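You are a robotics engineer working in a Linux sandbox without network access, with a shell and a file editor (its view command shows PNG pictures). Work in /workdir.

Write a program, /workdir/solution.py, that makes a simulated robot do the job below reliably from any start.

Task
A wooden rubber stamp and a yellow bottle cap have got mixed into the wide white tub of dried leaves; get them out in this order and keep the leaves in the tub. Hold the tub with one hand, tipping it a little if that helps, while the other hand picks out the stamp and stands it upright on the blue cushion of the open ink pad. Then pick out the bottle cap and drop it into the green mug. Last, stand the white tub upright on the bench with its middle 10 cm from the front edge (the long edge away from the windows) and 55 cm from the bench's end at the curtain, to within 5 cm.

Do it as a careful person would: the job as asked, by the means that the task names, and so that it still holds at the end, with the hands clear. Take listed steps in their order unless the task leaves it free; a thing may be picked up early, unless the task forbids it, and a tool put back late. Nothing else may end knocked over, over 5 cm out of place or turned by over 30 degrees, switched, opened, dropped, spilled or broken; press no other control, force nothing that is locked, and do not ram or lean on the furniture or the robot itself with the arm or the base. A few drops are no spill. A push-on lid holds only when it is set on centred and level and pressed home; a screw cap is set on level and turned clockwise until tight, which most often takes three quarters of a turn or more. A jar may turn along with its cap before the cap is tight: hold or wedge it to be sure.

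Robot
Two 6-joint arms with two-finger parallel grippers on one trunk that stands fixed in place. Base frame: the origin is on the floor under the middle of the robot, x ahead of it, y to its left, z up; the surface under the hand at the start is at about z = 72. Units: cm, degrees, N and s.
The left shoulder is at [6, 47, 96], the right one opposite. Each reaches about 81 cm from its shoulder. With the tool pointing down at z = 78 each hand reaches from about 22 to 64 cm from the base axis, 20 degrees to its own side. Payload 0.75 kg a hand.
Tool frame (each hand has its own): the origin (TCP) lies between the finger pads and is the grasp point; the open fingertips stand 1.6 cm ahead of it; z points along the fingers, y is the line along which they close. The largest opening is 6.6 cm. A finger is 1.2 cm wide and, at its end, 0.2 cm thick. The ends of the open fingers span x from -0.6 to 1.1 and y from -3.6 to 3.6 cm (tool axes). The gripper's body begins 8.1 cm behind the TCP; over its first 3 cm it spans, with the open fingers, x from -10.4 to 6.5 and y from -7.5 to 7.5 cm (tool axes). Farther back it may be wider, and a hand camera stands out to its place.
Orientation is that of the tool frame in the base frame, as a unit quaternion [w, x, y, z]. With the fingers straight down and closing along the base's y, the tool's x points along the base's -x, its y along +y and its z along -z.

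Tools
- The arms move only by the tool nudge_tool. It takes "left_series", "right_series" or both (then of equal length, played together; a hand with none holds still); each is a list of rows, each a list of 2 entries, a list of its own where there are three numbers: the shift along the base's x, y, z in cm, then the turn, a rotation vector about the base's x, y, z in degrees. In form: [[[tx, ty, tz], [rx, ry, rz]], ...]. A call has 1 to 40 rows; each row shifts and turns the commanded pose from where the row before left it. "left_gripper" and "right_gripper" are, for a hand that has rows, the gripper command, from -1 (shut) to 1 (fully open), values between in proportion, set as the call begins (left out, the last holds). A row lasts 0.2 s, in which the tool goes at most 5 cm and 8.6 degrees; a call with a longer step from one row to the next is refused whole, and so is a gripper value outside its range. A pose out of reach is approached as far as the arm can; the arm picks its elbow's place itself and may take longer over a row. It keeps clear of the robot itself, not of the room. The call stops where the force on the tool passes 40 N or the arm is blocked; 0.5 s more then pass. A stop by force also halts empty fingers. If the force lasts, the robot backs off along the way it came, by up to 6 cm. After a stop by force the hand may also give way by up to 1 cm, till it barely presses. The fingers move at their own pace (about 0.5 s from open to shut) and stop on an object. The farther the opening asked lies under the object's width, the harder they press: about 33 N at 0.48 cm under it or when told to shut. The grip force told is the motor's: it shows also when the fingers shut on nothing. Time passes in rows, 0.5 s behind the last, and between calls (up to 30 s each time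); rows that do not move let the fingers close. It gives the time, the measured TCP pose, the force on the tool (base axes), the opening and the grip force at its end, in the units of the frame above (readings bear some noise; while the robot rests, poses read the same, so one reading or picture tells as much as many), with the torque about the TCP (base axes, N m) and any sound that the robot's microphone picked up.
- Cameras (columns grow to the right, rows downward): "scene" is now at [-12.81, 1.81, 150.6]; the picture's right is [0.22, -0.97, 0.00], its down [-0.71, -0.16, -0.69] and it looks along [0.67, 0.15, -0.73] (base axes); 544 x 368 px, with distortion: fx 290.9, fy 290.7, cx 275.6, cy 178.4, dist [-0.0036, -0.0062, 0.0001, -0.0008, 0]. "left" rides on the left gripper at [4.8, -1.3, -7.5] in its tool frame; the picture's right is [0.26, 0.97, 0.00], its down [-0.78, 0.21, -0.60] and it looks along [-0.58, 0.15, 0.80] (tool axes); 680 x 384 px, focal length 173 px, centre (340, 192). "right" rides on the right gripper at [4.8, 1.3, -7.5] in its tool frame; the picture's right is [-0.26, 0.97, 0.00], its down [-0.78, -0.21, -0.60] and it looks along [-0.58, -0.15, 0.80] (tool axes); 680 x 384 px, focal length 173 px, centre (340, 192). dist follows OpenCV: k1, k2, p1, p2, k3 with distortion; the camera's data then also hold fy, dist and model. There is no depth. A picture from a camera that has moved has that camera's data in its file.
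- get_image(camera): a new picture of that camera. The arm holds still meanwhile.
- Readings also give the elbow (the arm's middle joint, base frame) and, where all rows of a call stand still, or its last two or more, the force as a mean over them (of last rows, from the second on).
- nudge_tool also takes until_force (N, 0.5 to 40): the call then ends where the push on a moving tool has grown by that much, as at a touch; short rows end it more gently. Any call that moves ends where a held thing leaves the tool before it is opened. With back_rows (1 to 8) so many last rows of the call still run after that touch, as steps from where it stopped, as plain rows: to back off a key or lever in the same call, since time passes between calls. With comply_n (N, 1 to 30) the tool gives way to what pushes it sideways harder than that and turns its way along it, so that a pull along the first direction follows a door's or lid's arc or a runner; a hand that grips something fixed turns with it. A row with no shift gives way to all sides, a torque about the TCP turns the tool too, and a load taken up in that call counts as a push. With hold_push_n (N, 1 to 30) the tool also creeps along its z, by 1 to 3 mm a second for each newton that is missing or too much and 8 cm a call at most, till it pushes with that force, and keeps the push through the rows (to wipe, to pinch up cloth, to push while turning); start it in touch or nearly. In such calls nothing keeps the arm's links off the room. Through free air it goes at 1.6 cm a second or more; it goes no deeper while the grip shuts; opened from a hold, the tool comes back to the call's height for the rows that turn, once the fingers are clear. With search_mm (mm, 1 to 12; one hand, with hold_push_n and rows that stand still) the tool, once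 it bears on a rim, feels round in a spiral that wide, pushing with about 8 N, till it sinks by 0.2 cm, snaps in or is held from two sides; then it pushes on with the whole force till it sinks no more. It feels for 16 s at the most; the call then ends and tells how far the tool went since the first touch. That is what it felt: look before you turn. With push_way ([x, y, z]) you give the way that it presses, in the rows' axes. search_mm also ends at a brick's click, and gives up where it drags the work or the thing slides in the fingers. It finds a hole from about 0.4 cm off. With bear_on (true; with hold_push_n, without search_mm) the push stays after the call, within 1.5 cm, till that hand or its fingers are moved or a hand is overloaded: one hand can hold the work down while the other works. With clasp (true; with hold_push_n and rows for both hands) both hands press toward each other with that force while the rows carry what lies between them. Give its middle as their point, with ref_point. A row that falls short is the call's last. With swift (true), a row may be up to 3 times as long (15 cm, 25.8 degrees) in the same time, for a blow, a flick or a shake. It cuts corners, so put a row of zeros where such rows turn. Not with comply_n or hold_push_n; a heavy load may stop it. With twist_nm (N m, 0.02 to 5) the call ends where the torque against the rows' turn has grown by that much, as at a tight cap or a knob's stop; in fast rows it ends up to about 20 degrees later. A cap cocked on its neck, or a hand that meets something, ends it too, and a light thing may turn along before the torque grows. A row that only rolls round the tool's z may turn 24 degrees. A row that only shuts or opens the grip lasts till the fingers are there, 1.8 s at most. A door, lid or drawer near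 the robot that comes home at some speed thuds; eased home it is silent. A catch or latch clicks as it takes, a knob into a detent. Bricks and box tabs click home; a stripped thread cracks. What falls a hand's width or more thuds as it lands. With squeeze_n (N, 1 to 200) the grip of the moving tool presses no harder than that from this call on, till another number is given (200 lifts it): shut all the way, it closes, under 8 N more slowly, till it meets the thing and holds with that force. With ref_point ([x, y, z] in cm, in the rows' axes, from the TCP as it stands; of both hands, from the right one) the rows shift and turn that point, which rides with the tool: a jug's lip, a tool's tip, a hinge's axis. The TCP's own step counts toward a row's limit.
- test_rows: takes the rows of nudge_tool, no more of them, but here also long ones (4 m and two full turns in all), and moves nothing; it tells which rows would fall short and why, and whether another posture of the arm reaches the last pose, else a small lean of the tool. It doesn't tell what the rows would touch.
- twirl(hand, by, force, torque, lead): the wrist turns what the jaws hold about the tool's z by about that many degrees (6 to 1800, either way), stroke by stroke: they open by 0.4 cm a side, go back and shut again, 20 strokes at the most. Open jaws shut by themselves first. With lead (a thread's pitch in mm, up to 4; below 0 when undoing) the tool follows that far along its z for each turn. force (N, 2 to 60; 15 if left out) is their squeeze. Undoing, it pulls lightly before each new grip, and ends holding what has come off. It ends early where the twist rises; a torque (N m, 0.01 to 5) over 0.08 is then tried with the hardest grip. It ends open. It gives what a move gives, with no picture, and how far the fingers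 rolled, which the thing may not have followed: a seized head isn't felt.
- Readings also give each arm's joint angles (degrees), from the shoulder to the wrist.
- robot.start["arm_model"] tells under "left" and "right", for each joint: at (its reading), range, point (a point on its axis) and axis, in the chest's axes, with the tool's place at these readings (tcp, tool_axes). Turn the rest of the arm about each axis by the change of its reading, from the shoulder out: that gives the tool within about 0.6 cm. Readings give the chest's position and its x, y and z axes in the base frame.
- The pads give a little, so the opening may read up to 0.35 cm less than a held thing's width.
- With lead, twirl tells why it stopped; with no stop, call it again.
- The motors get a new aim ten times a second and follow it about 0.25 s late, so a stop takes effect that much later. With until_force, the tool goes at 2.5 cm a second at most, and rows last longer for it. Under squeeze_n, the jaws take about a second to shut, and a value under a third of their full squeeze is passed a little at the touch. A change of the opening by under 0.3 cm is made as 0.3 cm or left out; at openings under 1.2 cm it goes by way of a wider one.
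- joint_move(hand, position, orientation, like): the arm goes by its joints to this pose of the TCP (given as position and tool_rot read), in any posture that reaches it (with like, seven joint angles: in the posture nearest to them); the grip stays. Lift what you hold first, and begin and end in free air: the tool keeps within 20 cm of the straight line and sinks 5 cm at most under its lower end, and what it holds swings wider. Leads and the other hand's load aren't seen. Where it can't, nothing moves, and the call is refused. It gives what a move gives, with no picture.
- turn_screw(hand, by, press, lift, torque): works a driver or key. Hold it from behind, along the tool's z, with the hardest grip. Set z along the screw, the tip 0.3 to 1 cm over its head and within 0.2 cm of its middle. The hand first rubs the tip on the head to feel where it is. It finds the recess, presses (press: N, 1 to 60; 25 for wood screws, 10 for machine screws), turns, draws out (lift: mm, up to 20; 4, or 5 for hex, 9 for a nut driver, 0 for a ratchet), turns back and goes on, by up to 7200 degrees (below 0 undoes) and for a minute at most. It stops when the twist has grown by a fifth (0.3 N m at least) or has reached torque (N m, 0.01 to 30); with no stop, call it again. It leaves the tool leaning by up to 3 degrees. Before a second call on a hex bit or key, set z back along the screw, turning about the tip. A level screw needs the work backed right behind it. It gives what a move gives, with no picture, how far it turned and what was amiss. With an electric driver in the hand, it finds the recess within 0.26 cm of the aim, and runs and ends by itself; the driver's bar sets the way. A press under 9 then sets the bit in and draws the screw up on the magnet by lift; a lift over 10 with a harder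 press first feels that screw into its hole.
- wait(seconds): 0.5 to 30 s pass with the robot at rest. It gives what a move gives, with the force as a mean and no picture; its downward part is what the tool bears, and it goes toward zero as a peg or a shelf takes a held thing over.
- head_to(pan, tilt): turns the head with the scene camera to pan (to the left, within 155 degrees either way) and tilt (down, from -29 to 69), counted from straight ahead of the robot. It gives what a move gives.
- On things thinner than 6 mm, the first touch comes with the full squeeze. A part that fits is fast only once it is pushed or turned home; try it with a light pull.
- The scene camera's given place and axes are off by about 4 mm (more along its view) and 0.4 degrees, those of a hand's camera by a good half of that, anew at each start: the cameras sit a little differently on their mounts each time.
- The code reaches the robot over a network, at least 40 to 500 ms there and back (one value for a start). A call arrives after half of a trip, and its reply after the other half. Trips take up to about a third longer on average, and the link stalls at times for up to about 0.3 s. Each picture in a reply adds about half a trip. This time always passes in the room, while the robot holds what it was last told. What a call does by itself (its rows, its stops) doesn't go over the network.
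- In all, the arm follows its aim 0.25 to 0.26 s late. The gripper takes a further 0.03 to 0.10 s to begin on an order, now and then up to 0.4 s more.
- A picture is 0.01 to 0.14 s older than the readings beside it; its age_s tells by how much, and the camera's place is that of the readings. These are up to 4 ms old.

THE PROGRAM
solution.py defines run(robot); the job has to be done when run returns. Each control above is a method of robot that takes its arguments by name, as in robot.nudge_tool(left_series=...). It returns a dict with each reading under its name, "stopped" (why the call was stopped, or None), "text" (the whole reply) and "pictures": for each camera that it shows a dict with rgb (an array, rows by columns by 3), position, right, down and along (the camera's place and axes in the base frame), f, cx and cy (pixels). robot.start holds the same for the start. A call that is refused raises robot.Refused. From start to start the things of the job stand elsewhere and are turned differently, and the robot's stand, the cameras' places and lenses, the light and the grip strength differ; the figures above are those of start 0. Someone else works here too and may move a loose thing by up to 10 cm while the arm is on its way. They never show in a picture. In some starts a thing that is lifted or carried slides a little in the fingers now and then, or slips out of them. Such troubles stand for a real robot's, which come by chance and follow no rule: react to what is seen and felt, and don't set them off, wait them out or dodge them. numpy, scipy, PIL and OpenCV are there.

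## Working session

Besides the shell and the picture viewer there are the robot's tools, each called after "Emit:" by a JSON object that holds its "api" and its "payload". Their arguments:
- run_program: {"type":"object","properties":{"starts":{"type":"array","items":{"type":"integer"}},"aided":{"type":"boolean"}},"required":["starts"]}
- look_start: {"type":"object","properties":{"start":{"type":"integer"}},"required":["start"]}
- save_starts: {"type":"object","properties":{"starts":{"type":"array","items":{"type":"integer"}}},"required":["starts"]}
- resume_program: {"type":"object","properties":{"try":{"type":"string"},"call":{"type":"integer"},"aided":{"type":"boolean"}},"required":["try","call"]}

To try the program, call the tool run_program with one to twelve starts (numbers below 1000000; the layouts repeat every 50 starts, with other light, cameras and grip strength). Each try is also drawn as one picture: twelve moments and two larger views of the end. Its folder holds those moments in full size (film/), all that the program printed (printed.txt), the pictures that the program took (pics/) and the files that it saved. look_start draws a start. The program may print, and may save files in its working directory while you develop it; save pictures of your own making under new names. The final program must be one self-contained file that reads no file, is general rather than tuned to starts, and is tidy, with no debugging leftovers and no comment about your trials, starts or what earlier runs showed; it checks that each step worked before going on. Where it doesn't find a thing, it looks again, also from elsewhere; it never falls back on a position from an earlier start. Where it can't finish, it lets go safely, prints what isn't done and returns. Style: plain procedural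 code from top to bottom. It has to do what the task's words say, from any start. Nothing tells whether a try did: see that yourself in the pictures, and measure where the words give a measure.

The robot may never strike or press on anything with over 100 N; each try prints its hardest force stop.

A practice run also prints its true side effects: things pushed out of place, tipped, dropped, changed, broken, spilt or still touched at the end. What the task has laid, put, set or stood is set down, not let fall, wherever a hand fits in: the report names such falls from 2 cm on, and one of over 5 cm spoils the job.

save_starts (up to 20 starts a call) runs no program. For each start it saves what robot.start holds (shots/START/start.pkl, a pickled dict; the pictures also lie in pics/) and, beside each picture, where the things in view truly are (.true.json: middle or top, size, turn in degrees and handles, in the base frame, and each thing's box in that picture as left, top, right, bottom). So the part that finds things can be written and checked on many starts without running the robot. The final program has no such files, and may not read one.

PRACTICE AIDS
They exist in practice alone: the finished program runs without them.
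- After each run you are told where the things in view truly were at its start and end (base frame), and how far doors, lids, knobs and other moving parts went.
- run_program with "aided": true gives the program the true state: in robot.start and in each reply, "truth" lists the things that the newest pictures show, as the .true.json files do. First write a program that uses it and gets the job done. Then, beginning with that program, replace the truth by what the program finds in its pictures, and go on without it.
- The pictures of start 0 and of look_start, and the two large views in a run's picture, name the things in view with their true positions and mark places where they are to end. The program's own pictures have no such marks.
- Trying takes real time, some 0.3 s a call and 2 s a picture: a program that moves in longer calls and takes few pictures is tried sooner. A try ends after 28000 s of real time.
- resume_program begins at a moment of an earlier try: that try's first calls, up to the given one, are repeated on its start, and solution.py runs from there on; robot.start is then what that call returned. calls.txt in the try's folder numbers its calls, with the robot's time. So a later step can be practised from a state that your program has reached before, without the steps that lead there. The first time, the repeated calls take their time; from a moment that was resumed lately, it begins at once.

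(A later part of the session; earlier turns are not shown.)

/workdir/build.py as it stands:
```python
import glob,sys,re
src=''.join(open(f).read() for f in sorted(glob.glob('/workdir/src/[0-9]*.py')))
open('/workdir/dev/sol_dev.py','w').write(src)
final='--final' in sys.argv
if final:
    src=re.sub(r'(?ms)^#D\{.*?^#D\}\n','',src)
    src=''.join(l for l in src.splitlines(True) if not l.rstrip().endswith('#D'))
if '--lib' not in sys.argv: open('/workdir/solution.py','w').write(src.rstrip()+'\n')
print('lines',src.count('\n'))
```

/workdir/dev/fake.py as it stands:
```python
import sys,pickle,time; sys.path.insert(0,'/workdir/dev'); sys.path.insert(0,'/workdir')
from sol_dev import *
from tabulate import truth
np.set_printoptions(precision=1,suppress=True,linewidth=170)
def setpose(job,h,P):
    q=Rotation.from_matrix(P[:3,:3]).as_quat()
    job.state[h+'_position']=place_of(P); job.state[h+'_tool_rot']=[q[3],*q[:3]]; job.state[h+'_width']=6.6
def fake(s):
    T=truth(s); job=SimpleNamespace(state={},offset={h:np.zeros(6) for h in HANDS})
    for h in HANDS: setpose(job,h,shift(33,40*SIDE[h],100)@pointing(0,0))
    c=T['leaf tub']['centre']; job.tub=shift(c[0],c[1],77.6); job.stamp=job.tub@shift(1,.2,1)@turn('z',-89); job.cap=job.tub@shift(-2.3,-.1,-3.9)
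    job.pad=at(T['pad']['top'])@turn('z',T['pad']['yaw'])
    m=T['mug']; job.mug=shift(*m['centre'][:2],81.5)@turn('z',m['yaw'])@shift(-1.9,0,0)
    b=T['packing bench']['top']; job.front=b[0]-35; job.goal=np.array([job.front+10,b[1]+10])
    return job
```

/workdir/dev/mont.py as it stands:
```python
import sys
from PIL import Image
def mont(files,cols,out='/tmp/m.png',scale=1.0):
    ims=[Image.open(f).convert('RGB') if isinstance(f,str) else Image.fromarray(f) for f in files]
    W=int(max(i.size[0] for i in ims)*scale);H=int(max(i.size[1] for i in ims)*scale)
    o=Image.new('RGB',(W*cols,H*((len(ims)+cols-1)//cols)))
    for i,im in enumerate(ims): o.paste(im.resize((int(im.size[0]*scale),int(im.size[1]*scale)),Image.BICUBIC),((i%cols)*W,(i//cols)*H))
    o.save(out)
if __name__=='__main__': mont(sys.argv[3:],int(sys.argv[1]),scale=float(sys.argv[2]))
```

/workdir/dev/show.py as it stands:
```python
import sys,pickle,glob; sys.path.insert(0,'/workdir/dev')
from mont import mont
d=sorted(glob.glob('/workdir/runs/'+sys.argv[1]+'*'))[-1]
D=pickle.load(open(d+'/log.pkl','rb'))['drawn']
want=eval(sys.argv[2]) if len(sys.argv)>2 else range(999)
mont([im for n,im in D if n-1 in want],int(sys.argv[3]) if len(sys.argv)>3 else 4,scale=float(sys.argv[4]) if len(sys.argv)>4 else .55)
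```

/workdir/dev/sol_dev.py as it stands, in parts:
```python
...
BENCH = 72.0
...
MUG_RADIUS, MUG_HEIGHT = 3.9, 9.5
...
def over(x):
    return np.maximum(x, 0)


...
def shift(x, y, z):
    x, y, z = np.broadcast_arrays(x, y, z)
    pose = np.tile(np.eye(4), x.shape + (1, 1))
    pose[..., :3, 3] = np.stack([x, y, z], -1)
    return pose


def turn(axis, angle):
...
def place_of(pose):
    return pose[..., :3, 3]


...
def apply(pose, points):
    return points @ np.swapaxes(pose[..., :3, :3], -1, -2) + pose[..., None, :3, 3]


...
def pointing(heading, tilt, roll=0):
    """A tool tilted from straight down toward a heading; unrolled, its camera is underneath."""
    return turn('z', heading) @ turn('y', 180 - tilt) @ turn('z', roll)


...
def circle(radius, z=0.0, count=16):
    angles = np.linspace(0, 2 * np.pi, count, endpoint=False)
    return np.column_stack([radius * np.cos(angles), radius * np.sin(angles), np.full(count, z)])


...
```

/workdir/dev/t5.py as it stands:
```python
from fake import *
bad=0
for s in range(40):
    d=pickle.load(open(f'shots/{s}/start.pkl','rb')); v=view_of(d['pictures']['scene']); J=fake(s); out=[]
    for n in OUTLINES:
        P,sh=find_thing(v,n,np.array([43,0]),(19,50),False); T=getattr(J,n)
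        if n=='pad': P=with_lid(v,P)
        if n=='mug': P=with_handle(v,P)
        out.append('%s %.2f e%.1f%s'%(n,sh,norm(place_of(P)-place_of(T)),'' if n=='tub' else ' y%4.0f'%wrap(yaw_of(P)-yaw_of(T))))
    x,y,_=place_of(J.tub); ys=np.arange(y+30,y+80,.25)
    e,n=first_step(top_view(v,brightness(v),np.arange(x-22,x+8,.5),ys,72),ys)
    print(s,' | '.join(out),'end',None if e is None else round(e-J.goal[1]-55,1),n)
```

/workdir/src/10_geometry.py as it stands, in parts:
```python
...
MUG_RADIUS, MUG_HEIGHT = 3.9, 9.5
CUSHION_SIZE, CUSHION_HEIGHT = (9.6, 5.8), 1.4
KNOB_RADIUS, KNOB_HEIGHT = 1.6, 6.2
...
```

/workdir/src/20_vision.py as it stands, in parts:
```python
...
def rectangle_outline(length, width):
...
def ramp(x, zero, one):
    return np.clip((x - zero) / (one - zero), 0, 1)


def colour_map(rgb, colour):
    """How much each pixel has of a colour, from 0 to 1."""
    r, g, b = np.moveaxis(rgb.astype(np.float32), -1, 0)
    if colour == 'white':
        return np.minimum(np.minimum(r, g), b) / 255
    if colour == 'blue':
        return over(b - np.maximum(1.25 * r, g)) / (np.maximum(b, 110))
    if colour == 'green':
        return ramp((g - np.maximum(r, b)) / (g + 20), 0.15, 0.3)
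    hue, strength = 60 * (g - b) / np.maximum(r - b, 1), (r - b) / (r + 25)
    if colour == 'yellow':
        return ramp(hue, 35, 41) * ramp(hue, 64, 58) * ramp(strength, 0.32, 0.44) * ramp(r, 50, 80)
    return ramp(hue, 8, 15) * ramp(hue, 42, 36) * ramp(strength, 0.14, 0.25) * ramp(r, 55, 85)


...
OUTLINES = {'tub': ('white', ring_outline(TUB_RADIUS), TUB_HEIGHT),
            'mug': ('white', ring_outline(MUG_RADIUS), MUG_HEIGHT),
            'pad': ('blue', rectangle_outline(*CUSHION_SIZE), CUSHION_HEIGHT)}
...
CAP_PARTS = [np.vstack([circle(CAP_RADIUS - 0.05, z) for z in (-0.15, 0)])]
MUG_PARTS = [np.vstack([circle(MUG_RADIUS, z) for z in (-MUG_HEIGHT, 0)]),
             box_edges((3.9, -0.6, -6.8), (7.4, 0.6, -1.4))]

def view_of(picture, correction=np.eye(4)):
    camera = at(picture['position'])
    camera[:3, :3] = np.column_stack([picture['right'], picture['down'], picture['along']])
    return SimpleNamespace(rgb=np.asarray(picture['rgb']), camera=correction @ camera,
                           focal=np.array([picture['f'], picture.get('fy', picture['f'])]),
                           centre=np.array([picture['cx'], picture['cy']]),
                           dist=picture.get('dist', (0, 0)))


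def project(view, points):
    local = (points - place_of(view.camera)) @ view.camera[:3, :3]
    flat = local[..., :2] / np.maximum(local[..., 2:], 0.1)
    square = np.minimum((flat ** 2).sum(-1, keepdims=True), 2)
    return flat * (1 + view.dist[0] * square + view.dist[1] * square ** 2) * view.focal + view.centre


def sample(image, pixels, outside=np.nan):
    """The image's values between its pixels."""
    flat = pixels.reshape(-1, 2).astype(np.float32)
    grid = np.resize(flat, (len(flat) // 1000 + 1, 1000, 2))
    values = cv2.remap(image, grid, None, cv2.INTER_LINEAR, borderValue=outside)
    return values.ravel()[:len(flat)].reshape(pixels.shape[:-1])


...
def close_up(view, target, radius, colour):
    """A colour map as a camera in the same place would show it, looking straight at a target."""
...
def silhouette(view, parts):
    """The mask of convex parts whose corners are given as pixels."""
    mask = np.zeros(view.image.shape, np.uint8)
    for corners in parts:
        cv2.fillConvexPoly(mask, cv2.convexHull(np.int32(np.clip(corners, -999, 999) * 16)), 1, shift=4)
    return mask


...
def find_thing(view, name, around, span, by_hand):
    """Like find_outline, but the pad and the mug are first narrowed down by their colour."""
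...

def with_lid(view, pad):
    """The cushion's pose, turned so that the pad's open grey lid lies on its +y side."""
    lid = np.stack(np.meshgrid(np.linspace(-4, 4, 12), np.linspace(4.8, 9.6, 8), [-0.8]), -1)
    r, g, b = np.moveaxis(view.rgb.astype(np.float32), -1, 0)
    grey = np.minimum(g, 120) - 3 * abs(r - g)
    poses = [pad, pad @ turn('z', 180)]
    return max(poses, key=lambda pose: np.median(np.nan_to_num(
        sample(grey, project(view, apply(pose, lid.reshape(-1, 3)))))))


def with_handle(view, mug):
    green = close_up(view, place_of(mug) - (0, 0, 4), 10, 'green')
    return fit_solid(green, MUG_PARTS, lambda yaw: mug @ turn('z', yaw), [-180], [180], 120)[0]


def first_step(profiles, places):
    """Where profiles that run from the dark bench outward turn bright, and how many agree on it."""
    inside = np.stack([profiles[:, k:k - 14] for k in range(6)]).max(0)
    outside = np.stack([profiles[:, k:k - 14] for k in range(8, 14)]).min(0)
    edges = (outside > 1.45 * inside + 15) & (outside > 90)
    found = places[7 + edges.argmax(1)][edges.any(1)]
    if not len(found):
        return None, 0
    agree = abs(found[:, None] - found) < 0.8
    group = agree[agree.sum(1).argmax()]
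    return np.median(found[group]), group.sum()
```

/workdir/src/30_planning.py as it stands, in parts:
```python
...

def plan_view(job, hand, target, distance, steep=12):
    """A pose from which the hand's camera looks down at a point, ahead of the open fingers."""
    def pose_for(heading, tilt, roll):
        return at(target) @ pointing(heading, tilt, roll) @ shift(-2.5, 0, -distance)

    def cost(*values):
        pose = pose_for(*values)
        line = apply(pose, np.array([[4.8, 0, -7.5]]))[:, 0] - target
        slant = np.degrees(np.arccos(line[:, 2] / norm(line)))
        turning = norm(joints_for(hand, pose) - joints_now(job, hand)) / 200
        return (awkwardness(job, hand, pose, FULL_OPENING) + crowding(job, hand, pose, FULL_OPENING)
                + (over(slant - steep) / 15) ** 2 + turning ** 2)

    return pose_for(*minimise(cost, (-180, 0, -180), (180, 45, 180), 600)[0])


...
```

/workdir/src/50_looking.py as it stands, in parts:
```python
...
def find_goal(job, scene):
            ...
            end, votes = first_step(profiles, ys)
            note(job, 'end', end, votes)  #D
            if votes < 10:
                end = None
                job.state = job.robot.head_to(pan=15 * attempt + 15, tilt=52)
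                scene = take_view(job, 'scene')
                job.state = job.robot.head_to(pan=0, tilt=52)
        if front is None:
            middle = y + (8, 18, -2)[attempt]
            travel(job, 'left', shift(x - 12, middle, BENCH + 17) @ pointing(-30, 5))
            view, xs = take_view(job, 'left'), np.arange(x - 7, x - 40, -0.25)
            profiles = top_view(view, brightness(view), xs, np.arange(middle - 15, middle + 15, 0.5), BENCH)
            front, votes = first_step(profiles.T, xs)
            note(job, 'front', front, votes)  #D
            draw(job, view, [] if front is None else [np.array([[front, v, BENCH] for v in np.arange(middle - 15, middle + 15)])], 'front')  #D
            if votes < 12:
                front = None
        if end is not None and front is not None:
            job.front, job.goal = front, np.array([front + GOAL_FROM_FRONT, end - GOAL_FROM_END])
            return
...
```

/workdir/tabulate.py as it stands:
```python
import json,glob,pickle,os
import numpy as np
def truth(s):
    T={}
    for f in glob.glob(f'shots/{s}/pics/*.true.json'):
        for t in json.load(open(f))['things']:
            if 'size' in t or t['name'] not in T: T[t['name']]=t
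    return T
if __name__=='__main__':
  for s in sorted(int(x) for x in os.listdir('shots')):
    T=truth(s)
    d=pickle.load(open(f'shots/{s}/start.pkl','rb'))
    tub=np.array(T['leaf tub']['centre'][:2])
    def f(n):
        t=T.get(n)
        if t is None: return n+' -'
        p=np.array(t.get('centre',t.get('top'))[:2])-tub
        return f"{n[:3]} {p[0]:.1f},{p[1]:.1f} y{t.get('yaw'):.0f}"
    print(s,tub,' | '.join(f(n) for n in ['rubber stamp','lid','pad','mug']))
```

View /tmp/m.png

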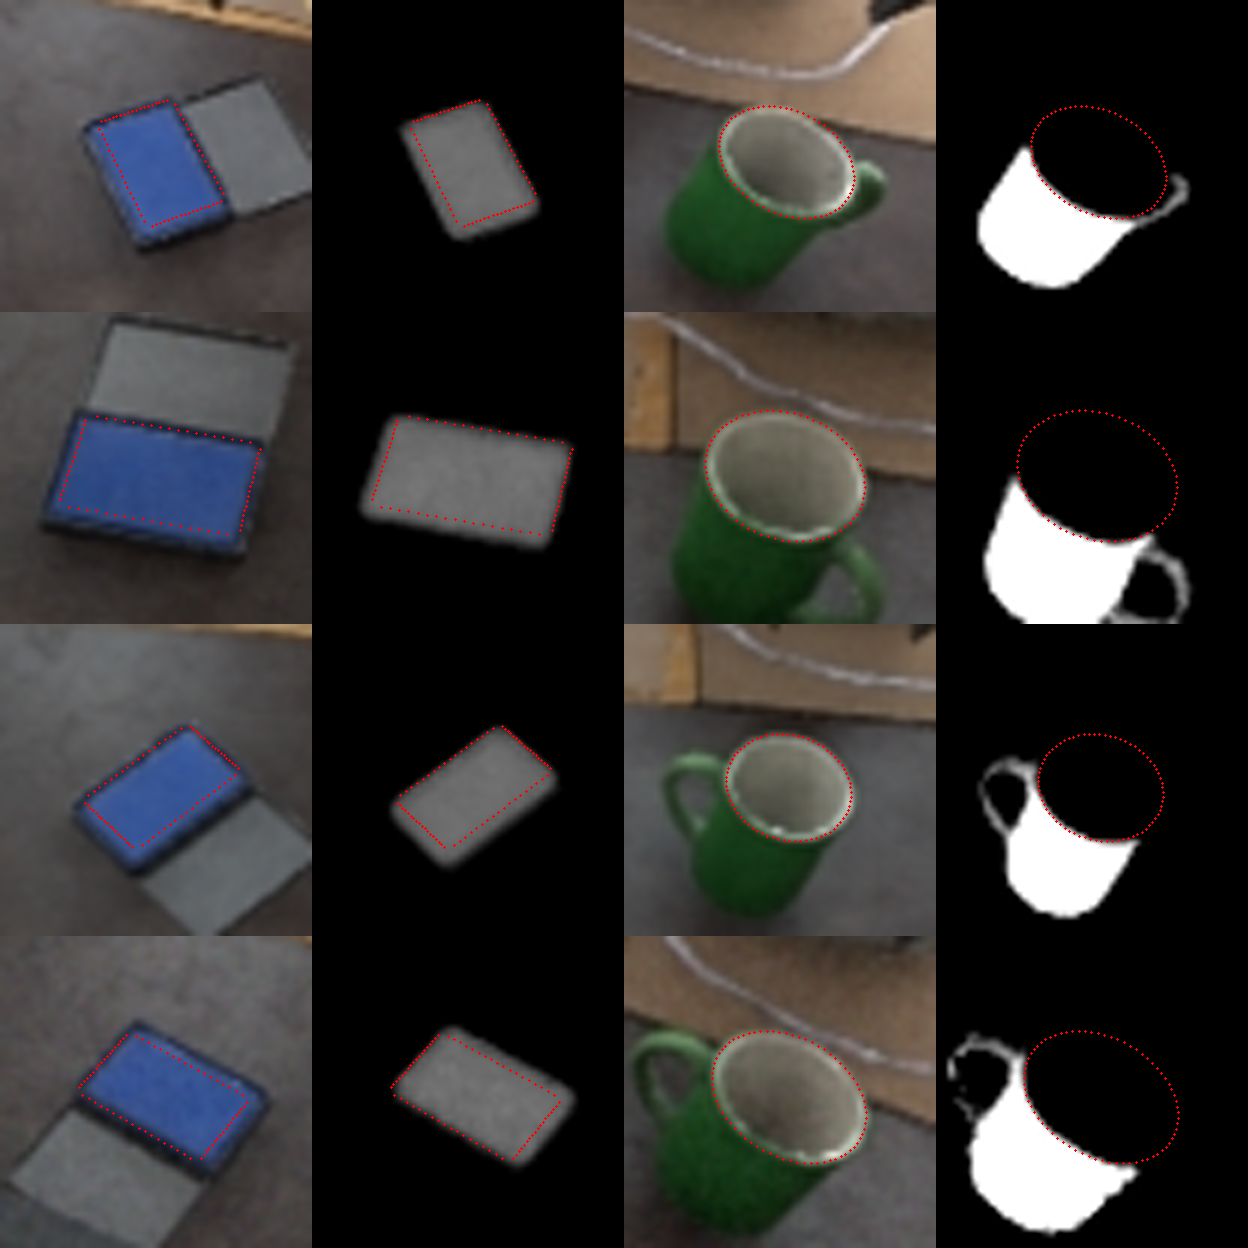

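```bash
cd /workdir && python - <<'E'
s=open('src/20_vision.py').read()
s=s.replace("return over(b - np.maximum(1.25 * r, g)) / (np.maximum(b, 110))","return over(b - np.maximum(1.1 * r, g)) / 150")
s=s.replace("return ramp((g - np.maximum(r, b)) / (g + 20), 0.15, 0.3)","return ramp((g - np.maximum(r, b)) / (g + 20), 0.08, 0.22)")
a=s.index('def with_handle'); b=s.index('def first_step')
s=s[:a]+'''def with_handle(view, mug):
    """The mug's pose, turned so that the green beside its body lies on its +x side."""
    green = close_up(view, place_of(mug) - (0, 0, 4), 10, 'green')
    body = silhouette(green, [project(green, apply(mug, MUG_BODY))])
    beside = cv2.GaussianBlur(np.nan_to_num(green.image) * (1 - body), (0, 0), 2)
    poses = mug @ turn('z', np.arange(0, 360, 6))
    return poses[np.nansum(sample(beside, project(green, apply(poses, MUG_HANDLE))), 1).argmax()]


'''+s[b:]
a=s.index('MUG_PARTS = '); b=s.index('def view_of')
s=s[:a]+'''MUG_BODY = np.vstack([circle(MUG_RADIUS + 0.5, z) for z in (-MUG_HEIGHT, 0)])
MUG_HANDLE = np.array([(4.4 + 2.9 * np.cos(a), 0, 2.8 * np.sin(a) - 4.2)
                       for a in np.linspace(-1.4, 1.4, 15)])


'''+s[b:]
open('src/20_vision.py','w').write(s)
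E
python build.py --lib; cat > dev/t7.py <<'E'
from fake import *
R=[]
for s in (1,4,16,18,10,3,5,6):
    d=pickle.load(open(f'shots/{s}/start.pkl','rb')); v=view_of(d['pictures']['scene']); J=fake(s)
    g=np.arange(-8,8,.05); G=np.stack(np.meshgrid(g,g,[0],indexing='ij'),-1).reshape(-1,3)
    im=sample(colour_map(v.rgb,'blue'),project(v,apply(J.pad,G))).reshape(len(g),-1); top=np.median(im[130:190,140:180])
    R.append(((im[:,140:180].mean(1)>top/2).sum()*.05,(im[130:190].mean(0)>top/2).sum()*.05,top))
print(np.round(R,2).tolist())
L=pickle.load(open('runs/005_start1/log.pkl','rb'))
for size in ((9.6,5.8),(10.2,6.4),(10.3,6.5),(10.4,6.6),(10.2,6.6)):
    OUTLINES['pad']=('blue',rectangle_outline(*size),1.4)
    for i in (8,9):
        P,sh=find_thing(view_of(L[i][2]),'pad',np.array([39.5,16]),4,True); print(size,i,place_of(P),np.degrees(P[:2,2]),round(sh,2))
E
python dev/t7.py
```

```text
lines 1195
[[10.1, 6.3, 0.46], [9.9, 6.2, 0.39], [10.25, 6.45, 0.43], [10.2, 6.35, 0.42], [7.35, 4.15, 0.35], [10.0, 6.25, 0.36], [9.85, 6.15, 0.34], [10.05, 6.35, 0.39]]
(9.6, 5.8) 8 [39.3 14.8 74.2] [-2.6  6.2] 0.97
(9.6, 5.8) 9 [41.6 17.3 75.5] [-6.3  2.7] 1.0
(10.2, 6.4) 8 [39.9 14.5 73.1] [-1.6  2.3] 1.0
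(10.2, 6.4) 9 [42.5 15.6 73.4] [-3.7  1.5] 1.0
(10.3, 6.5) 8 [40.  14.5 72.9] [-1.5  1.9] 1.0
(10.3, 6.5) 9 [42.7 15.4 73.1] [-3.5  1.1] 0.99
(10.4, 6.6) 8 [40.  14.4 72.8] [-1.2  1.4] 1.0
(10.4, 6.6) 9 [42.8 15.2 72.8] [-3.3  0.7] 1.0
(10.2, 6.6) 8 [39.9 14.5 73. ] [-0.3 -0.3] 0.99
(10.2, 6.6) 9 [42.6 15.6 73.3] [-2.2  0.4] 1.0
```

```bash
cd /workdir && sed -i 's/CUSHION_SIZE, CUSHION_HEIGHT = (9.6, 5.8), 1.4/CUSHION_SIZE, CUSHION_HEIGHT = (10.15, 6.35), 1.4/' src/10_geometry.py && python build.py && python dev/t5.py
```

```text
lines 1195
0 tub 0.99 e0.9 | mug 1.00 e1.1 y  -0 | pad 1.00 e1.0 y  -1 end 1.6 20
1 tub 0.99 e0.4 | mug 1.00 e0.1 y  -4 | pad 1.00 e0.5 y  -0 end 1.6 20
2 tub 0.97 e0.8 | mug 1.00 e0.7 y  -2 | pad 1.00 e0.2 y  -0 end 0.6 11
3 tub 1.00 e0.1 | mug 1.00 e0.3 y  -4 | pad 1.00 e0.3 y  -0 end 0.9 15
4 tub 1.00 e0.6 | mug 1.00 e0.6 y   2 | pad 1.00 e0.5 y  -0 end -0.1 19
5 tub 1.00 e0.6 | mug 0.99 e0.6 y   3 | pad 1.00 e0.2 y  -1 end 0.6 20
6 tub 1.00 e0.7 | mug 1.00 e1.1 y  -2 | pad 1.00 e0.8 y  -0 end 1.1 19
7 tub 0.99 e0.6 | mug 0.96 e0.8 y   3 | pad 1.00 e0.5 y  -0 end 1.4 23
8 tub 1.00 e0.9 | mug 0.88 e1.1 y   1 | pad 1.00 e0.9 y   1 end 1.9 23
9 tub 0.97 e1.6 | mug 1.00 e1.9 y   2 | pad 1.00 e1.8 y  -0 end -1.1 25
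10 tub 1.00 e0.3 | mug 1.00 e0.2 y  -1 | pad 0.60 e0.2 y   0 end 0.6 20
11 tub 1.00 e0.5 | mug 0.96 e0.6 y   1 | pad 1.00 e0.6 y   0 end 1.4 20
12 tub 1.00 e1.4 | mug 0.88 e1.1 y  -0 | pad 1.00 e1.0 y  -0 end 0.9 21
13 tub 1.00 e1.1 | mug 1.00 e0.9 y  -1 | pad 1.00 e1.1 y  -1 end -0.4 19
14 tub 1.00 e1.9 | mug 1.00 e2.3 y  -4 | pad 0.99 e0.8 y   1 end 1.1 16
15 tub 1.00 e0.6 | mug 1.00 e2.8 y   2 | pad 1.00 e0.9 y  -0 end 1.9 13
16 tub 1.00 e0.5 | mug 1.00 e3.1 y   2 | pad 1.00 e0.7 y 178 end 1.4 21
17 tub 1.00 e0.2 | mug 1.00 e0.0 y  -0 | pad 1.00 e0.3 y  -1 end 1.4 13
18 tub 1.00 e0.9 | mug 1.00 e1.0 y   2 | pad 1.00 e1.4 y  -1 end 1.9 11
19 tub 0.96 e0.8 | mug 1.00 e0.5 y   3 | pad 1.00 e0.6 y   1 end 1.1 22
20 tub 1.00 e0.5 | mug 1.00 e2.4 y  -5 | pad 1.00 e0.7 y  -0 end -0.1 25
21 tub 1.00 e1.7 | mug 0.47 e6.1 y  41 | pad 1.00 e1.2 y  -0 end 0.6 12
22 tub 1.00 e0.4 | mug 1.00 e0.8 y  -3 | pad 0.62 e0.5 y  -0 end 0.9 17
23 tub 1.00 e1.0 | mug 1.00 e0.9 y  -1 | pad 1.00 e0.6 y  -0 end 1.1 13
24 tub 0.99 e0.6 | mug 0.97 e1.0 y  -1 | pad 1.00 e0.6 y   1 end 1.4 23
25 tub 1.00 e0.7 | mug 1.00 e0.8 y   2 | pad 1.00 e1.1 y  -0 end 2.1 26
26 tub 1.00 e0.7 | mug 1.00 e0.7 y   1 | pad 0.99 e1.1 y-180 end 0.6 26
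27 tub 1.00 e0.9 | mug 0.97 e1.2 y   1 | pad 1.00 e1.1 y  -0 end 0.9 22
28 tub 1.00 e0.8 | mug 1.00 e0.8 y  -1 | pad 1.00 e0.9 y   1 end 1.6 23
29 tub 0.97 e2.2 | mug 0.92 e0.2 y   6 | pad 1.00 e0.7 y  -2 end 1.9 13
30 tub 1.00 e0.5 | mug 0.85 e0.1 y-153 | pad 1.00 e0.5 y  -0 end 1.4 17
31 tub 0.97 e0.8 | mug 0.85 e0.9 y 174 | pad 1.00 e0.7 y-180 end 1.4 24
32 tub 1.00 e0.3 | mug 1.00 e0.4 y  -0 | pad 1.00 e0.3 y   0 end 1.1 25
33 tub 0.97 e0.5 | mug 1.00 e0.5 y  -0 | pad 1.00 e0.7 y   0 end -0.1 24
34 tub 1.00 e0.7 | mug 1.00 e1.0 y   2 | pad 1.00 e0.9 y  -1 end 0.9 23
35 tub 1.00 e0.7 | mug 1.00 e0.7 y   0 | pad 1.00 e1.0 y   0 end 1.9 26
36 tub 1.00 e0.5 | mug 1.00 e2.9 y-159 | pad 1.00 e0.3 y   0 end 1.1 22
37 tub 1.00 e1.0 | mug 0.99 e1.1 y   8 | pad 1.00 e1.2 y  -2 end 2.1 13
38 tub 1.00 e1.2 | mug 1.00 e1.2 y   0 | pad 1.00 e1.1 y   1 end 1.9 30
39 tub 1.00 e0.6 | mug 1.00 e0.8 y   3 | pad 1.00 e0.6 y  -0 end 1.6 26
```

```bash
cd /workdir && python - <<'E'
s=open('src/20_vision.py').read()
a=s.index('def with_lid'); b=s.index('def with_handle')
s=s[:a]+'''def with_lid(view, pad):
    """The cushion's pose, turned so that the edges of the pad's open lid lie on its +y side."""
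    points, normals = rectangle_outline(11, 7.2)
    free = normals[:, 1] >= 0
    probes = (points + (0, 7.2, -0.8))[free] + np.linspace(-0.9, 0.9, 7)[:, None, None] * normals[free]
    image = colour_map(view.rgb, 'white')
    return max([pad, pad @ turn('z', 180)], key=lambda pose: np.percentile(np.nan_to_num(
        np.ptp(sample(image, project(view, apply(pose, probes))), axis=0)), 35))


'''+s[b:]
open('src/20_vision.py','w').write(s)
s=open('dev/fake.py').read()
s=s.replace("job.front=b[0]-35; job.goal=np.array([job.front+10,b[1]+10])","job.front=b[0]-35.5; job.goal=np.array([job.front+10,b[1]+11])")
open('dev/fake.py','w').write(s)
E
python build.py; python dev/t5.py | awk '{print $1, $0}' | grep -E 'pad [0-9.]+ e[0-9.]+ y ?-?1[0-9][0-9]' ; echo done
```

```text
lines 1195
done
```

Emit:
{"api": "run_program", "payload": {"starts": [0]}}

```text
start 0: the program ran to its end; ended at 35 s after 15 calls; force stops 0; side effects: none; picture: runs/008_start0/film.png
truly, at the start (base frame, cm): leaf tub middle [49.6, 1.1, 74.8], turned -90.0 degrees; rubber stamp middle [50.6, 1.3, 76.3], turned -89.0 degrees; pad top [42.1, 23.4, 73.4], turned -171.0 degrees; lid middle [47.3, 1.0, 73.0], turned -90.0 degrees; mug middle [44.0, -31.7, 76.7], turned -92.0 degrees; packing bench top [63.5, -11.0, 72.0], turned -90.0 degrees; ink pad middle [42.6, 19.8, 72.8], turned -171.0 degrees
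truly, at the end (base frame, cm): leaf tub middle [49.6, 1.1, 74.8], turned -90.0 degrees; rubber stamp middle [50.6, 1.3, 76.3], turned -89.0 degrees; pad top [42.1, 23.4, 73.4], turned -171.0 degrees; lid middle [47.3, 1.0, 73.0], turned -90.0 degrees; mug middle [44.0, -31.7, 76.7], turned -92.0 degrees; packing bench top [63.5, -11.0, 72.0], turned -90.0 degrees; ink pad middle [42.6, 19.8, 72.8], turned -171.0 degrees; crimping iron jaw middle [65.1, 5.7, 73.5], turned to 16.0 degrees (shut 16.0, open 0.0); mini crimping iron middle [68.2, 3.8, 73.5], turned 93.0 degrees; unsealed tea bag middle [64.9, 21.3, 72.5], its own corners [[67.1, 25.3, 72.6], [61.7, 24.6, 72.6], [62.7, 17.7, 72.5], [68.1, 18.4, 72.5]], 100% lying open; scale lid middle [75.8, -2.7, 73.9], turned to 180.0 degrees (shut 0.0, open 180.0); pocket scale middle [76.4, 3.3, 73.2], turned -96.0 degrees
truly, parts that move: crimping iron jaw turns from 16 (shut) to 0 (open) degrees: 16 at the start, 16 to 16 on the way, 16 at the end; scale lid turns from 0 (shut) to 180 (open) degrees: 180 at the start, 180 to 180 on the way, 180 at the end
Not done: the edges of the bench were not found
time 34.1 pictures 5
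```

```bash
cd /workdir && cat runs/008_start0/log.txt; python dev/show.py 008 "range(9)" 2 1
```

```text
  8.4 survey tub [50.3 1.55 77.6] share 1.00
  8.4 survey mug [45.2 -29.6 81.5] share 1.00
  8.4 survey pad [43.0 23.9 73.4] share 1.00
 18.2    move left 0 left [0.23 -0.01 -1.04] [0.57 0.27 -0.35]
 19.5    move left 1 left [-0.07 0.11 -0.57] [0.52 0.19 0.13]
 19.5    see left tub pic 1 [-0.49 0.32 -0.40] share 1.00
 19.5       learn left err [0.49 -0.32 0.40 -1.90 1.99] offs [-0.12 -0.58 1.07 1.12 -2.65 -2.46]
 19.5 end 55.4 23
 28.0    move left 0 left [-0.21 0.05 0.04] [0.34 0.35 0.33]
 28.0 front 28.8 2
 30.7 front 28.8 5
 34.1 front 29.0 9
```

View /tmp/m.png

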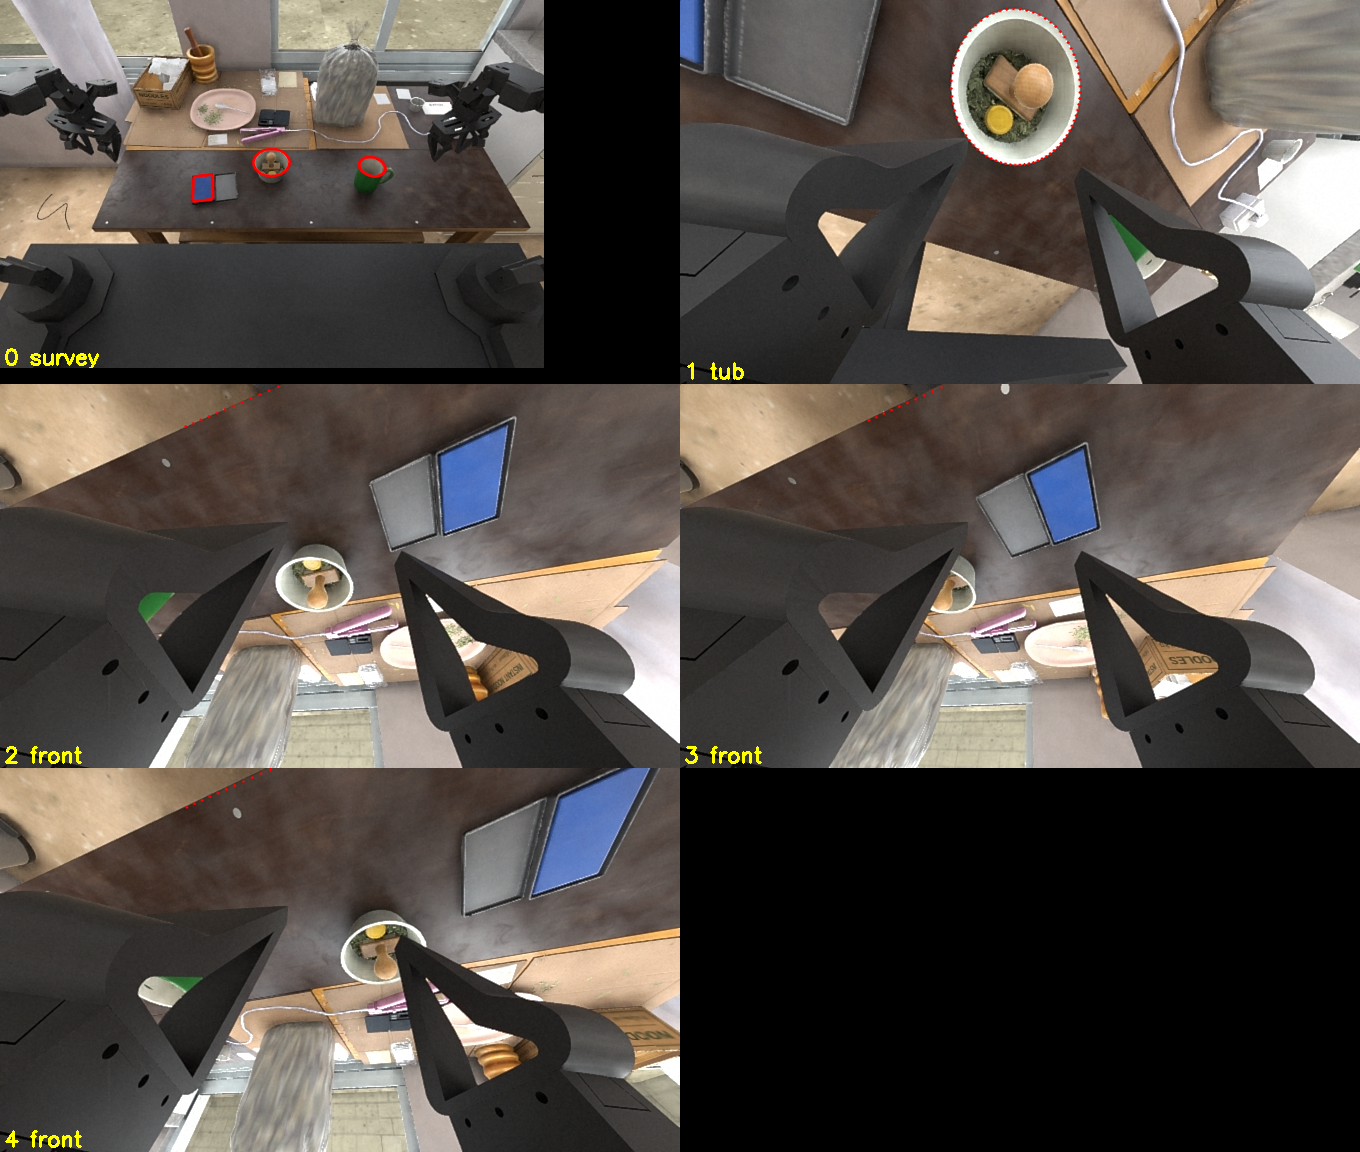

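```bash
cd /workdir && python - <<'E'
s=open('src/50_looking.py').read()
s=s.replace("shift(x - 12, middle, BENCH + 17) @ pointing(-30, 5)","shift(x - 13, middle, BENCH + 17) @ pointing(-70, 5)")
s=s.replace("middle = y + (8, 18, -2)[attempt]","middle = y + (8, 22, 0)[attempt]")
s=s.replace("np.arange(middle - 15, middle + 15, 0.5), BENCH)","np.arange(middle - 15, middle + 20, 0.5), BENCH)")
open('src/50_looking.py','w').write(s)
s=open('src/30_planning.py').read()
s=s.replace("distance, steep=12)","distance, steep=20)")
open('src/30_planning.py','w').write(s)
E
python build.py
```

```text
lines 1195
```

Emit:
{"api": "run_program", "payload": {"starts": [0]}}

```text
start 0: the program ran to its end; ended at 442 s after 215 calls; force stops 0; side effects: none; picture: runs/009_start0/film.png
truly, at the start (base frame, cm): leaf tub middle [49.6, 1.1, 74.8], turned -90.0 degrees; rubber stamp middle [50.6, 1.3, 76.3], turned -89.0 degrees; pad top [42.1, 23.4, 73.4], turned -171.0 degrees; lid middle [47.3, 1.0, 73.0], turned -90.0 degrees; mug middle [44.0, -31.7, 76.7], turned -92.0 degrees; packing bench top [63.5, -11.0, 72.0], turned -90.0 degrees; ink pad middle [42.6, 19.8, 72.8], turned -171.0 degrees
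truly, at the end (base frame, cm): leaf tub middle [38.3, 0.7, 74.8], turned 38.0 degrees; rubber stamp middle [43.3, 23.5, 77.3], turned 22.0 degrees; pad top [42.1, 23.4, 73.4], turned -171.0 degrees; mug middle [44.0, -31.7, 76.7], turned -92.0 degrees; packing bench top [63.5, -11.0, 72.0], turned -90.0 degrees; ink pad middle [42.6, 19.8, 72.8], turned -171.0 degrees
truly, parts that move: crimping iron jaw turns from 16 (shut) to 0 (open) degrees: 16 at the start, 16 to 16 on the way, 16 at the end; scale lid turns from 0 (shut) to 180 (open) degrees: 180 at the start, 180 to 180 on the way, 180 at the end; crimping iron switch slides from 0 (shut) to 7 (open) mm: 7 at the start, 7 to 7 on the way, 7 at the end; scale power key slides from 0 (shut) to 2 (open) mm: -0 at the start, -0 to -0 on the way, -0 at the end; scale tare key slides from 0 (shut) to 2 (open) mm: -0 at the start, -0 to -0 on the way, -0 at the end
time 441.0 pictures 56
```

```bash
cd /workdir && grep -v "learn\|survey" runs/009_start0/log.txt | cut -c1-150 | grep -v "move.* 0 left" | head -150
```

```text
 17.6    move left 1 left [-0.13 0.09 -0.76] [0.77 0.31 -0.12]
 17.6    see left tub pic 1 [-0.39 0.47 -0.40] share 0.85
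 17.6 end 55.3 23
 22.7 front 28.8 8
 25.7 front 28.6 5
 29.2 front 29.1 14
 33.0    see left tub pic 5 [0.01 -0.02 0.03] share 0.90
 33.0    stamp in tub [1.11 0.17 1.00] 90.1 0.98
 33.0 plan stamp 4.77 [-161.2 42.4 3.93 0.51 1.44 -84.4 51.5 0.32 0.00 0.00]
 33.0 plan stamp moved 1.97 [-180.0 34.7 16.8 0.08 1.12 -156.6 -33.6 0.55 -4.49 2.48]
 33.0 carry hand=left grip=[167.2 19.0 0.90] end=[46.1 3.80] yaw=-0.04 bow=-0.07 price=0.08
 42.2    fingers left 2.80 -> 2.80 0.00 None
 44.5    see left tub pic 6 [-0.06 0.23 -0.11] share 0.96
 48.2    move left 1 left [0.28 -0.13 0.34] [-0.63 -0.74 0.05]
 49.6    move left 2 left [0.02 -0.07 0.07] [-0.33 -0.20 0.13]
 49.6    see left tub pic 7 [-0.06 0.05 0.04] share 0.79
 53.5    move left 1 left [0.03 -0.12 -0.01] [0.25 -0.06 0.23]
 54.9    fingers left 0 -> 0.22 32.7 None
 54.9    see left tub pic 8 [0.24 -0.14 -0.06] share 0.49
 58.3    move left 1 left [0.08 -0.01 -0.39] [0.23 0.26 0.16]
 64.4    move left 1 left [-0.09 -0.14 0.30] [-0.32 -0.02 0.25]
 66.2    fingers left 2.80 -> 2.83 0.10 None
 81.0    see left tub pic 11 [0.07 0.08 0.05] share 0.90
 81.0    stamp in tub [1.14 0.19 1.00] -86.3 0.74
 81.0 plan stamp 1.99 [-2.41 35.2 17.4 0.76 2.43 -156.2 -33.1 0.92 0.00 0.00]
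 81.0 plan stamp moved 2.32 [-7.42 41.0 14.2 0.53 2.70 -161.7 -38.0 0.45 -0.43 1.01]
 94.9    fingers right 2.80 -> 2.80 0.10 None
102.7    move right 1 left [-0.04 0.06 -0.50] [-0.06 0.68 -0.10]
102.7    see right tub pic 12 [-0.70 -0.83 -0.20] share 0.71
106.6    move right 1 left [-0.18 -0.21 -0.34] [-0.16 0.31 -0.08]
107.8    move right 2 left [-0.05 -0.12 -0.20] [-0.14 0.18 -0.23]
107.8    see right tub pic 13 [-0.04 0.08 -0.01] share 0.68
111.6    move right 1 left [0.22 0.14 0.13] [0.35 0.01 -0.19]
112.8    move right 2 left [-0.11 -0.14 -0.26] [-0.14 0.16 0.38]
114.3    fingers right 0 -> 0.29 33.1 None
114.3    see right tub pic 14 [-0.38 0.15 0.03] share 0.75
119.9    see left tub pic 15 [-0.13 0.32 -0.21] share 0.49
123.3    move left 1 left [-0.09 0.08 -0.67] [0.38 0.52 0.23]
124.5    move left 2 left [-0.24 0.06 -0.67] [0.18 0.32 -0.31]
124.5    see left tub pic 16 [-0.08 -0.24 0.03] share 0.67
129.3 STOPPED left stopped in row 3 (left hand): the held thing left the tool; the commanded pose is now the measured one [-5.10 4.10 -0.20]
130.8    fingers left 0 -> 2.51 32.9 None
134.7    move left 1 left [0.17 -0.14 0.27] [-0.21 -0.03 -0.20]
134.7    in hand [0.71 -0.26 0.80] [2.79 -1.48 6.25] 0.71
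141.6    see left pad pic 18 [-0.83 -0.62 0.18] share 0.46
141.6    in hand [0.80 -0.32 0.57] [-1.00 -1.10 8.81] 0.71
146.6    move left 1 left [-0.10 0.27 -0.15] [0.32 -0.12 0.32]
146.6    see left pad pic 19 [0.32 -0.88 -0.62] share 0.43
146.6    in hand [0.80 -0.36 0.45] [-0.93 -2.19 7.17] 0.66
151.9    fingers left 6.60 -> 6.58 0.00 None
153.7    see left pad pic 20 [0.49 -0.25 0.07] share 0.75
155.9    fingers right 2.80 -> 2.77 0.00 None
177.0    move right 1 left [0.02 -0.05 -0.72] [-0.59 0.20 0.25]
177.0    see right tub pic 22 [0.11 -0.13 0.17] share 0.94
177.0    cap in tub [1.53 -0.69 -3.90] 0.96
177.0 plan cap 10.6 [40.0 34.0 0.85 45.0 -48.5 0.49 0.00 0.00 0.00]
177.0 plan cap moved 0.83 [2.28 22.5 0.72 -12.0 -55.3 0.27 -6.93 -11.1 104.8]
177.0 carry hand=right grip=[-178.2 -20.9 0.95] end=[38.6 -7.64] yaw=103.6 bow=0.49 price=0.22
182.1    fingers right 2.80 -> 2.77 0.00 None
195.4    see right tub pic 23 [-0.01 -0.02 -0.04] share 0.75
199.3    move right 1 left [-0.22 -0.10 -0.36] [0.08 0.01 0.02]
200.6    move right 2 left [0.20 0.05 0.04] [0.14 0.08 0.02]
200.6    see right tub pic 24 [0.01 0.02 -0.02] share 0.72
204.5    move right 1 left [0.08 0.04 -0.03] [0.02 -0.11 -0.12]
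205.9    fingers right 0 -> 0.29 32.6 None
205.9    see right tub pic 25 [-0.14 0.69 0.03] share 0.69
220.5    move right 1 left [0.15 0.07 0.09] [0.36 -0.47 0.36]
221.9    fingers right 2.80 -> 2.85 0.00 None
235.5    see right tub pic 28 [-0.48 -0.42 0.14] share 0.81
235.5    cap in tub [0.11 1.75 -3.90] 0.97
235.5 plan cap 0.36 [3.09 22.6 0.79 -11.4 -54.8 0.18 0.00 0.00 0.00]
243.6    fingers left 2.80 -> 2.78 0.10 None
252.2    move left 1 left [0.06 0.02 -0.42] [-0.10 0.04 -0.01]
252.2    see left tub pic 29 [-0.68 0.62 -0.51] share 0.38
252.2    see left tub pic 29 [-0.61 0.61 -0.55] share 0.38
265.3    see right tub pic 31 [-0.03 -0.01 -0.01] share 0.96
265.3    cap in tub [0.19 1.69 -3.90] 0.98
265.3 plan cap 0.37 [2.55 22.5 0.63 -11.8 -55.0 0.34 0.00 0.00 0.00]
272.0    fingers left 2.80 -> 2.78 0.10 None
277.9    see left tub pic 32 [-1.42 0.77 -0.14] share 0.39
277.9    see left tub pic 32 [-1.44 0.77 -0.12] share 0.39
290.8    see right tub pic 34 [-0.00 0.04 0.05] share 0.99
290.8    cap in tub [0.19 1.71 -3.90] 0.99
290.8 plan cap 0.37 [2.85 22.5 0.83 -11.5 -55.0 0.36 0.00 0.00 0.00]
297.4    fingers left 2.80 -> 2.78 0.00 None
305.8    move left 1 left [-0.14 -0.09 -0.34] [-0.14 0.37 -0.33]
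305.8    see left tub pic 35 [-0.92 0.67 -0.44] share 0.39
305.8    see left tub pic 35 [-0.54 0.56 -0.68] share 0.38
319.0    see right tub pic 37 [0.00 -0.02 0.02] share 1.00
319.0    cap in tub [0.17 1.69 -3.90] 0.98
319.0 plan cap 0.36 [2.22 22.5 0.87 -12.0 -55.1 0.37 0.00 0.00 0.00]
325.6    fingers left 2.80 -> 2.78 0.00 None
331.4    see left tub pic 38 [-0.49 0.44 -0.72] share 0.40
335.4    move left 1 left [-0.10 -0.12 -0.48] [0.21 0.18 -0.35]
336.6    move left 2 left [-0.05 0.14 -0.61] [0.71 0.35 0.13]
336.6    see left tub pic 39 [-0.30 -0.03 0.39] share 0.56
340.1    move left 1 left [0.06 -0.02 -0.07] [0.06 -0.27 -0.15]
341.6    fingers left 0 -> 0.59 32.8 None
341.6    see left tub pic 40 [0.94 -0.14 0.22] share 0.54
343.7    fingers right 4.20 -> 4.26 0.10 None
352.5    move right 1 left [0.07 0.12 -0.01] [0.18 0.09 -0.01]
352.5    see right tub pic 41 [1.06 -0.68 0.01] share 0.62
352.5    cap in tub [-0.28 1.21 -3.90] 0.96
355.2    see right tub pic 42 [-0.14 0.17 -0.09] share 0.60
355.2    cap in tub [-0.30 1.23 -3.90] 0.97
359.6    move right 1 left [0.34 0.39 0.80] [1.15 -1.03 -0.13]
359.6 gap 2.04
361.9    fingers right 0 -> 3.09 12.6 None
368.2    see right mug pic 45 [0.00 0.00 0.00] share 0
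368.2    see right mug pic 45 [0.00 0.00 0.00] share 0
379.1    see right mug pic 47 [0.00 0.00 0.00] share 0
379.1    see right mug pic 47 [0.17 -1.30 0.06] share 0.93
383.0    move right 1 left [-0.03 -0.02 -0.09] [0.04 0.01 0.05]
384.8    fingers right 4.70 -> 4.69 0.10 None
387.9    fingers right 6.60 -> 6.59 0.10 None
389.2    see right mug pic 49 [-0.03 0.12 -0.01] share 0.99
391.2    fingers left 2.80 -> 2.78 0.00 None
404.4 carry hand=right grip=[86.0 0.11 0.04] end=[39.1 0.34] yaw=-0.26 bow=-0.00 price=0.00
407.5    fingers right 2.80 -> 2.78 0.00 None
411.8    see right tub pic 51 [0.28 0.04 0.21] share 0.81
415.4    move right 1 left [-0.02 -0.06 -0.61] [-0.35 0.21 -0.11]
416.7    move right 2 left [-0.13 -0.03 -0.08] [-0.24 0.37 0.14]
416.7    see right tub pic 52 [-0.01 0.07 -0.00] share 0.79
420.6    fingers right 0 -> 0.38 32.9 None
420.6    see right tub pic 53 [0.14 -0.07 0.00] share 0.65
423.8    move right 1 left [0.00 0.05 0.15] [0.08 0.12 -0.16]
429.9    move right 1 left [0.02 0.19 0.11] [0.20 -0.18 0.00]
431.3    fingers right 2.80 -> 2.78 0.00 None
```

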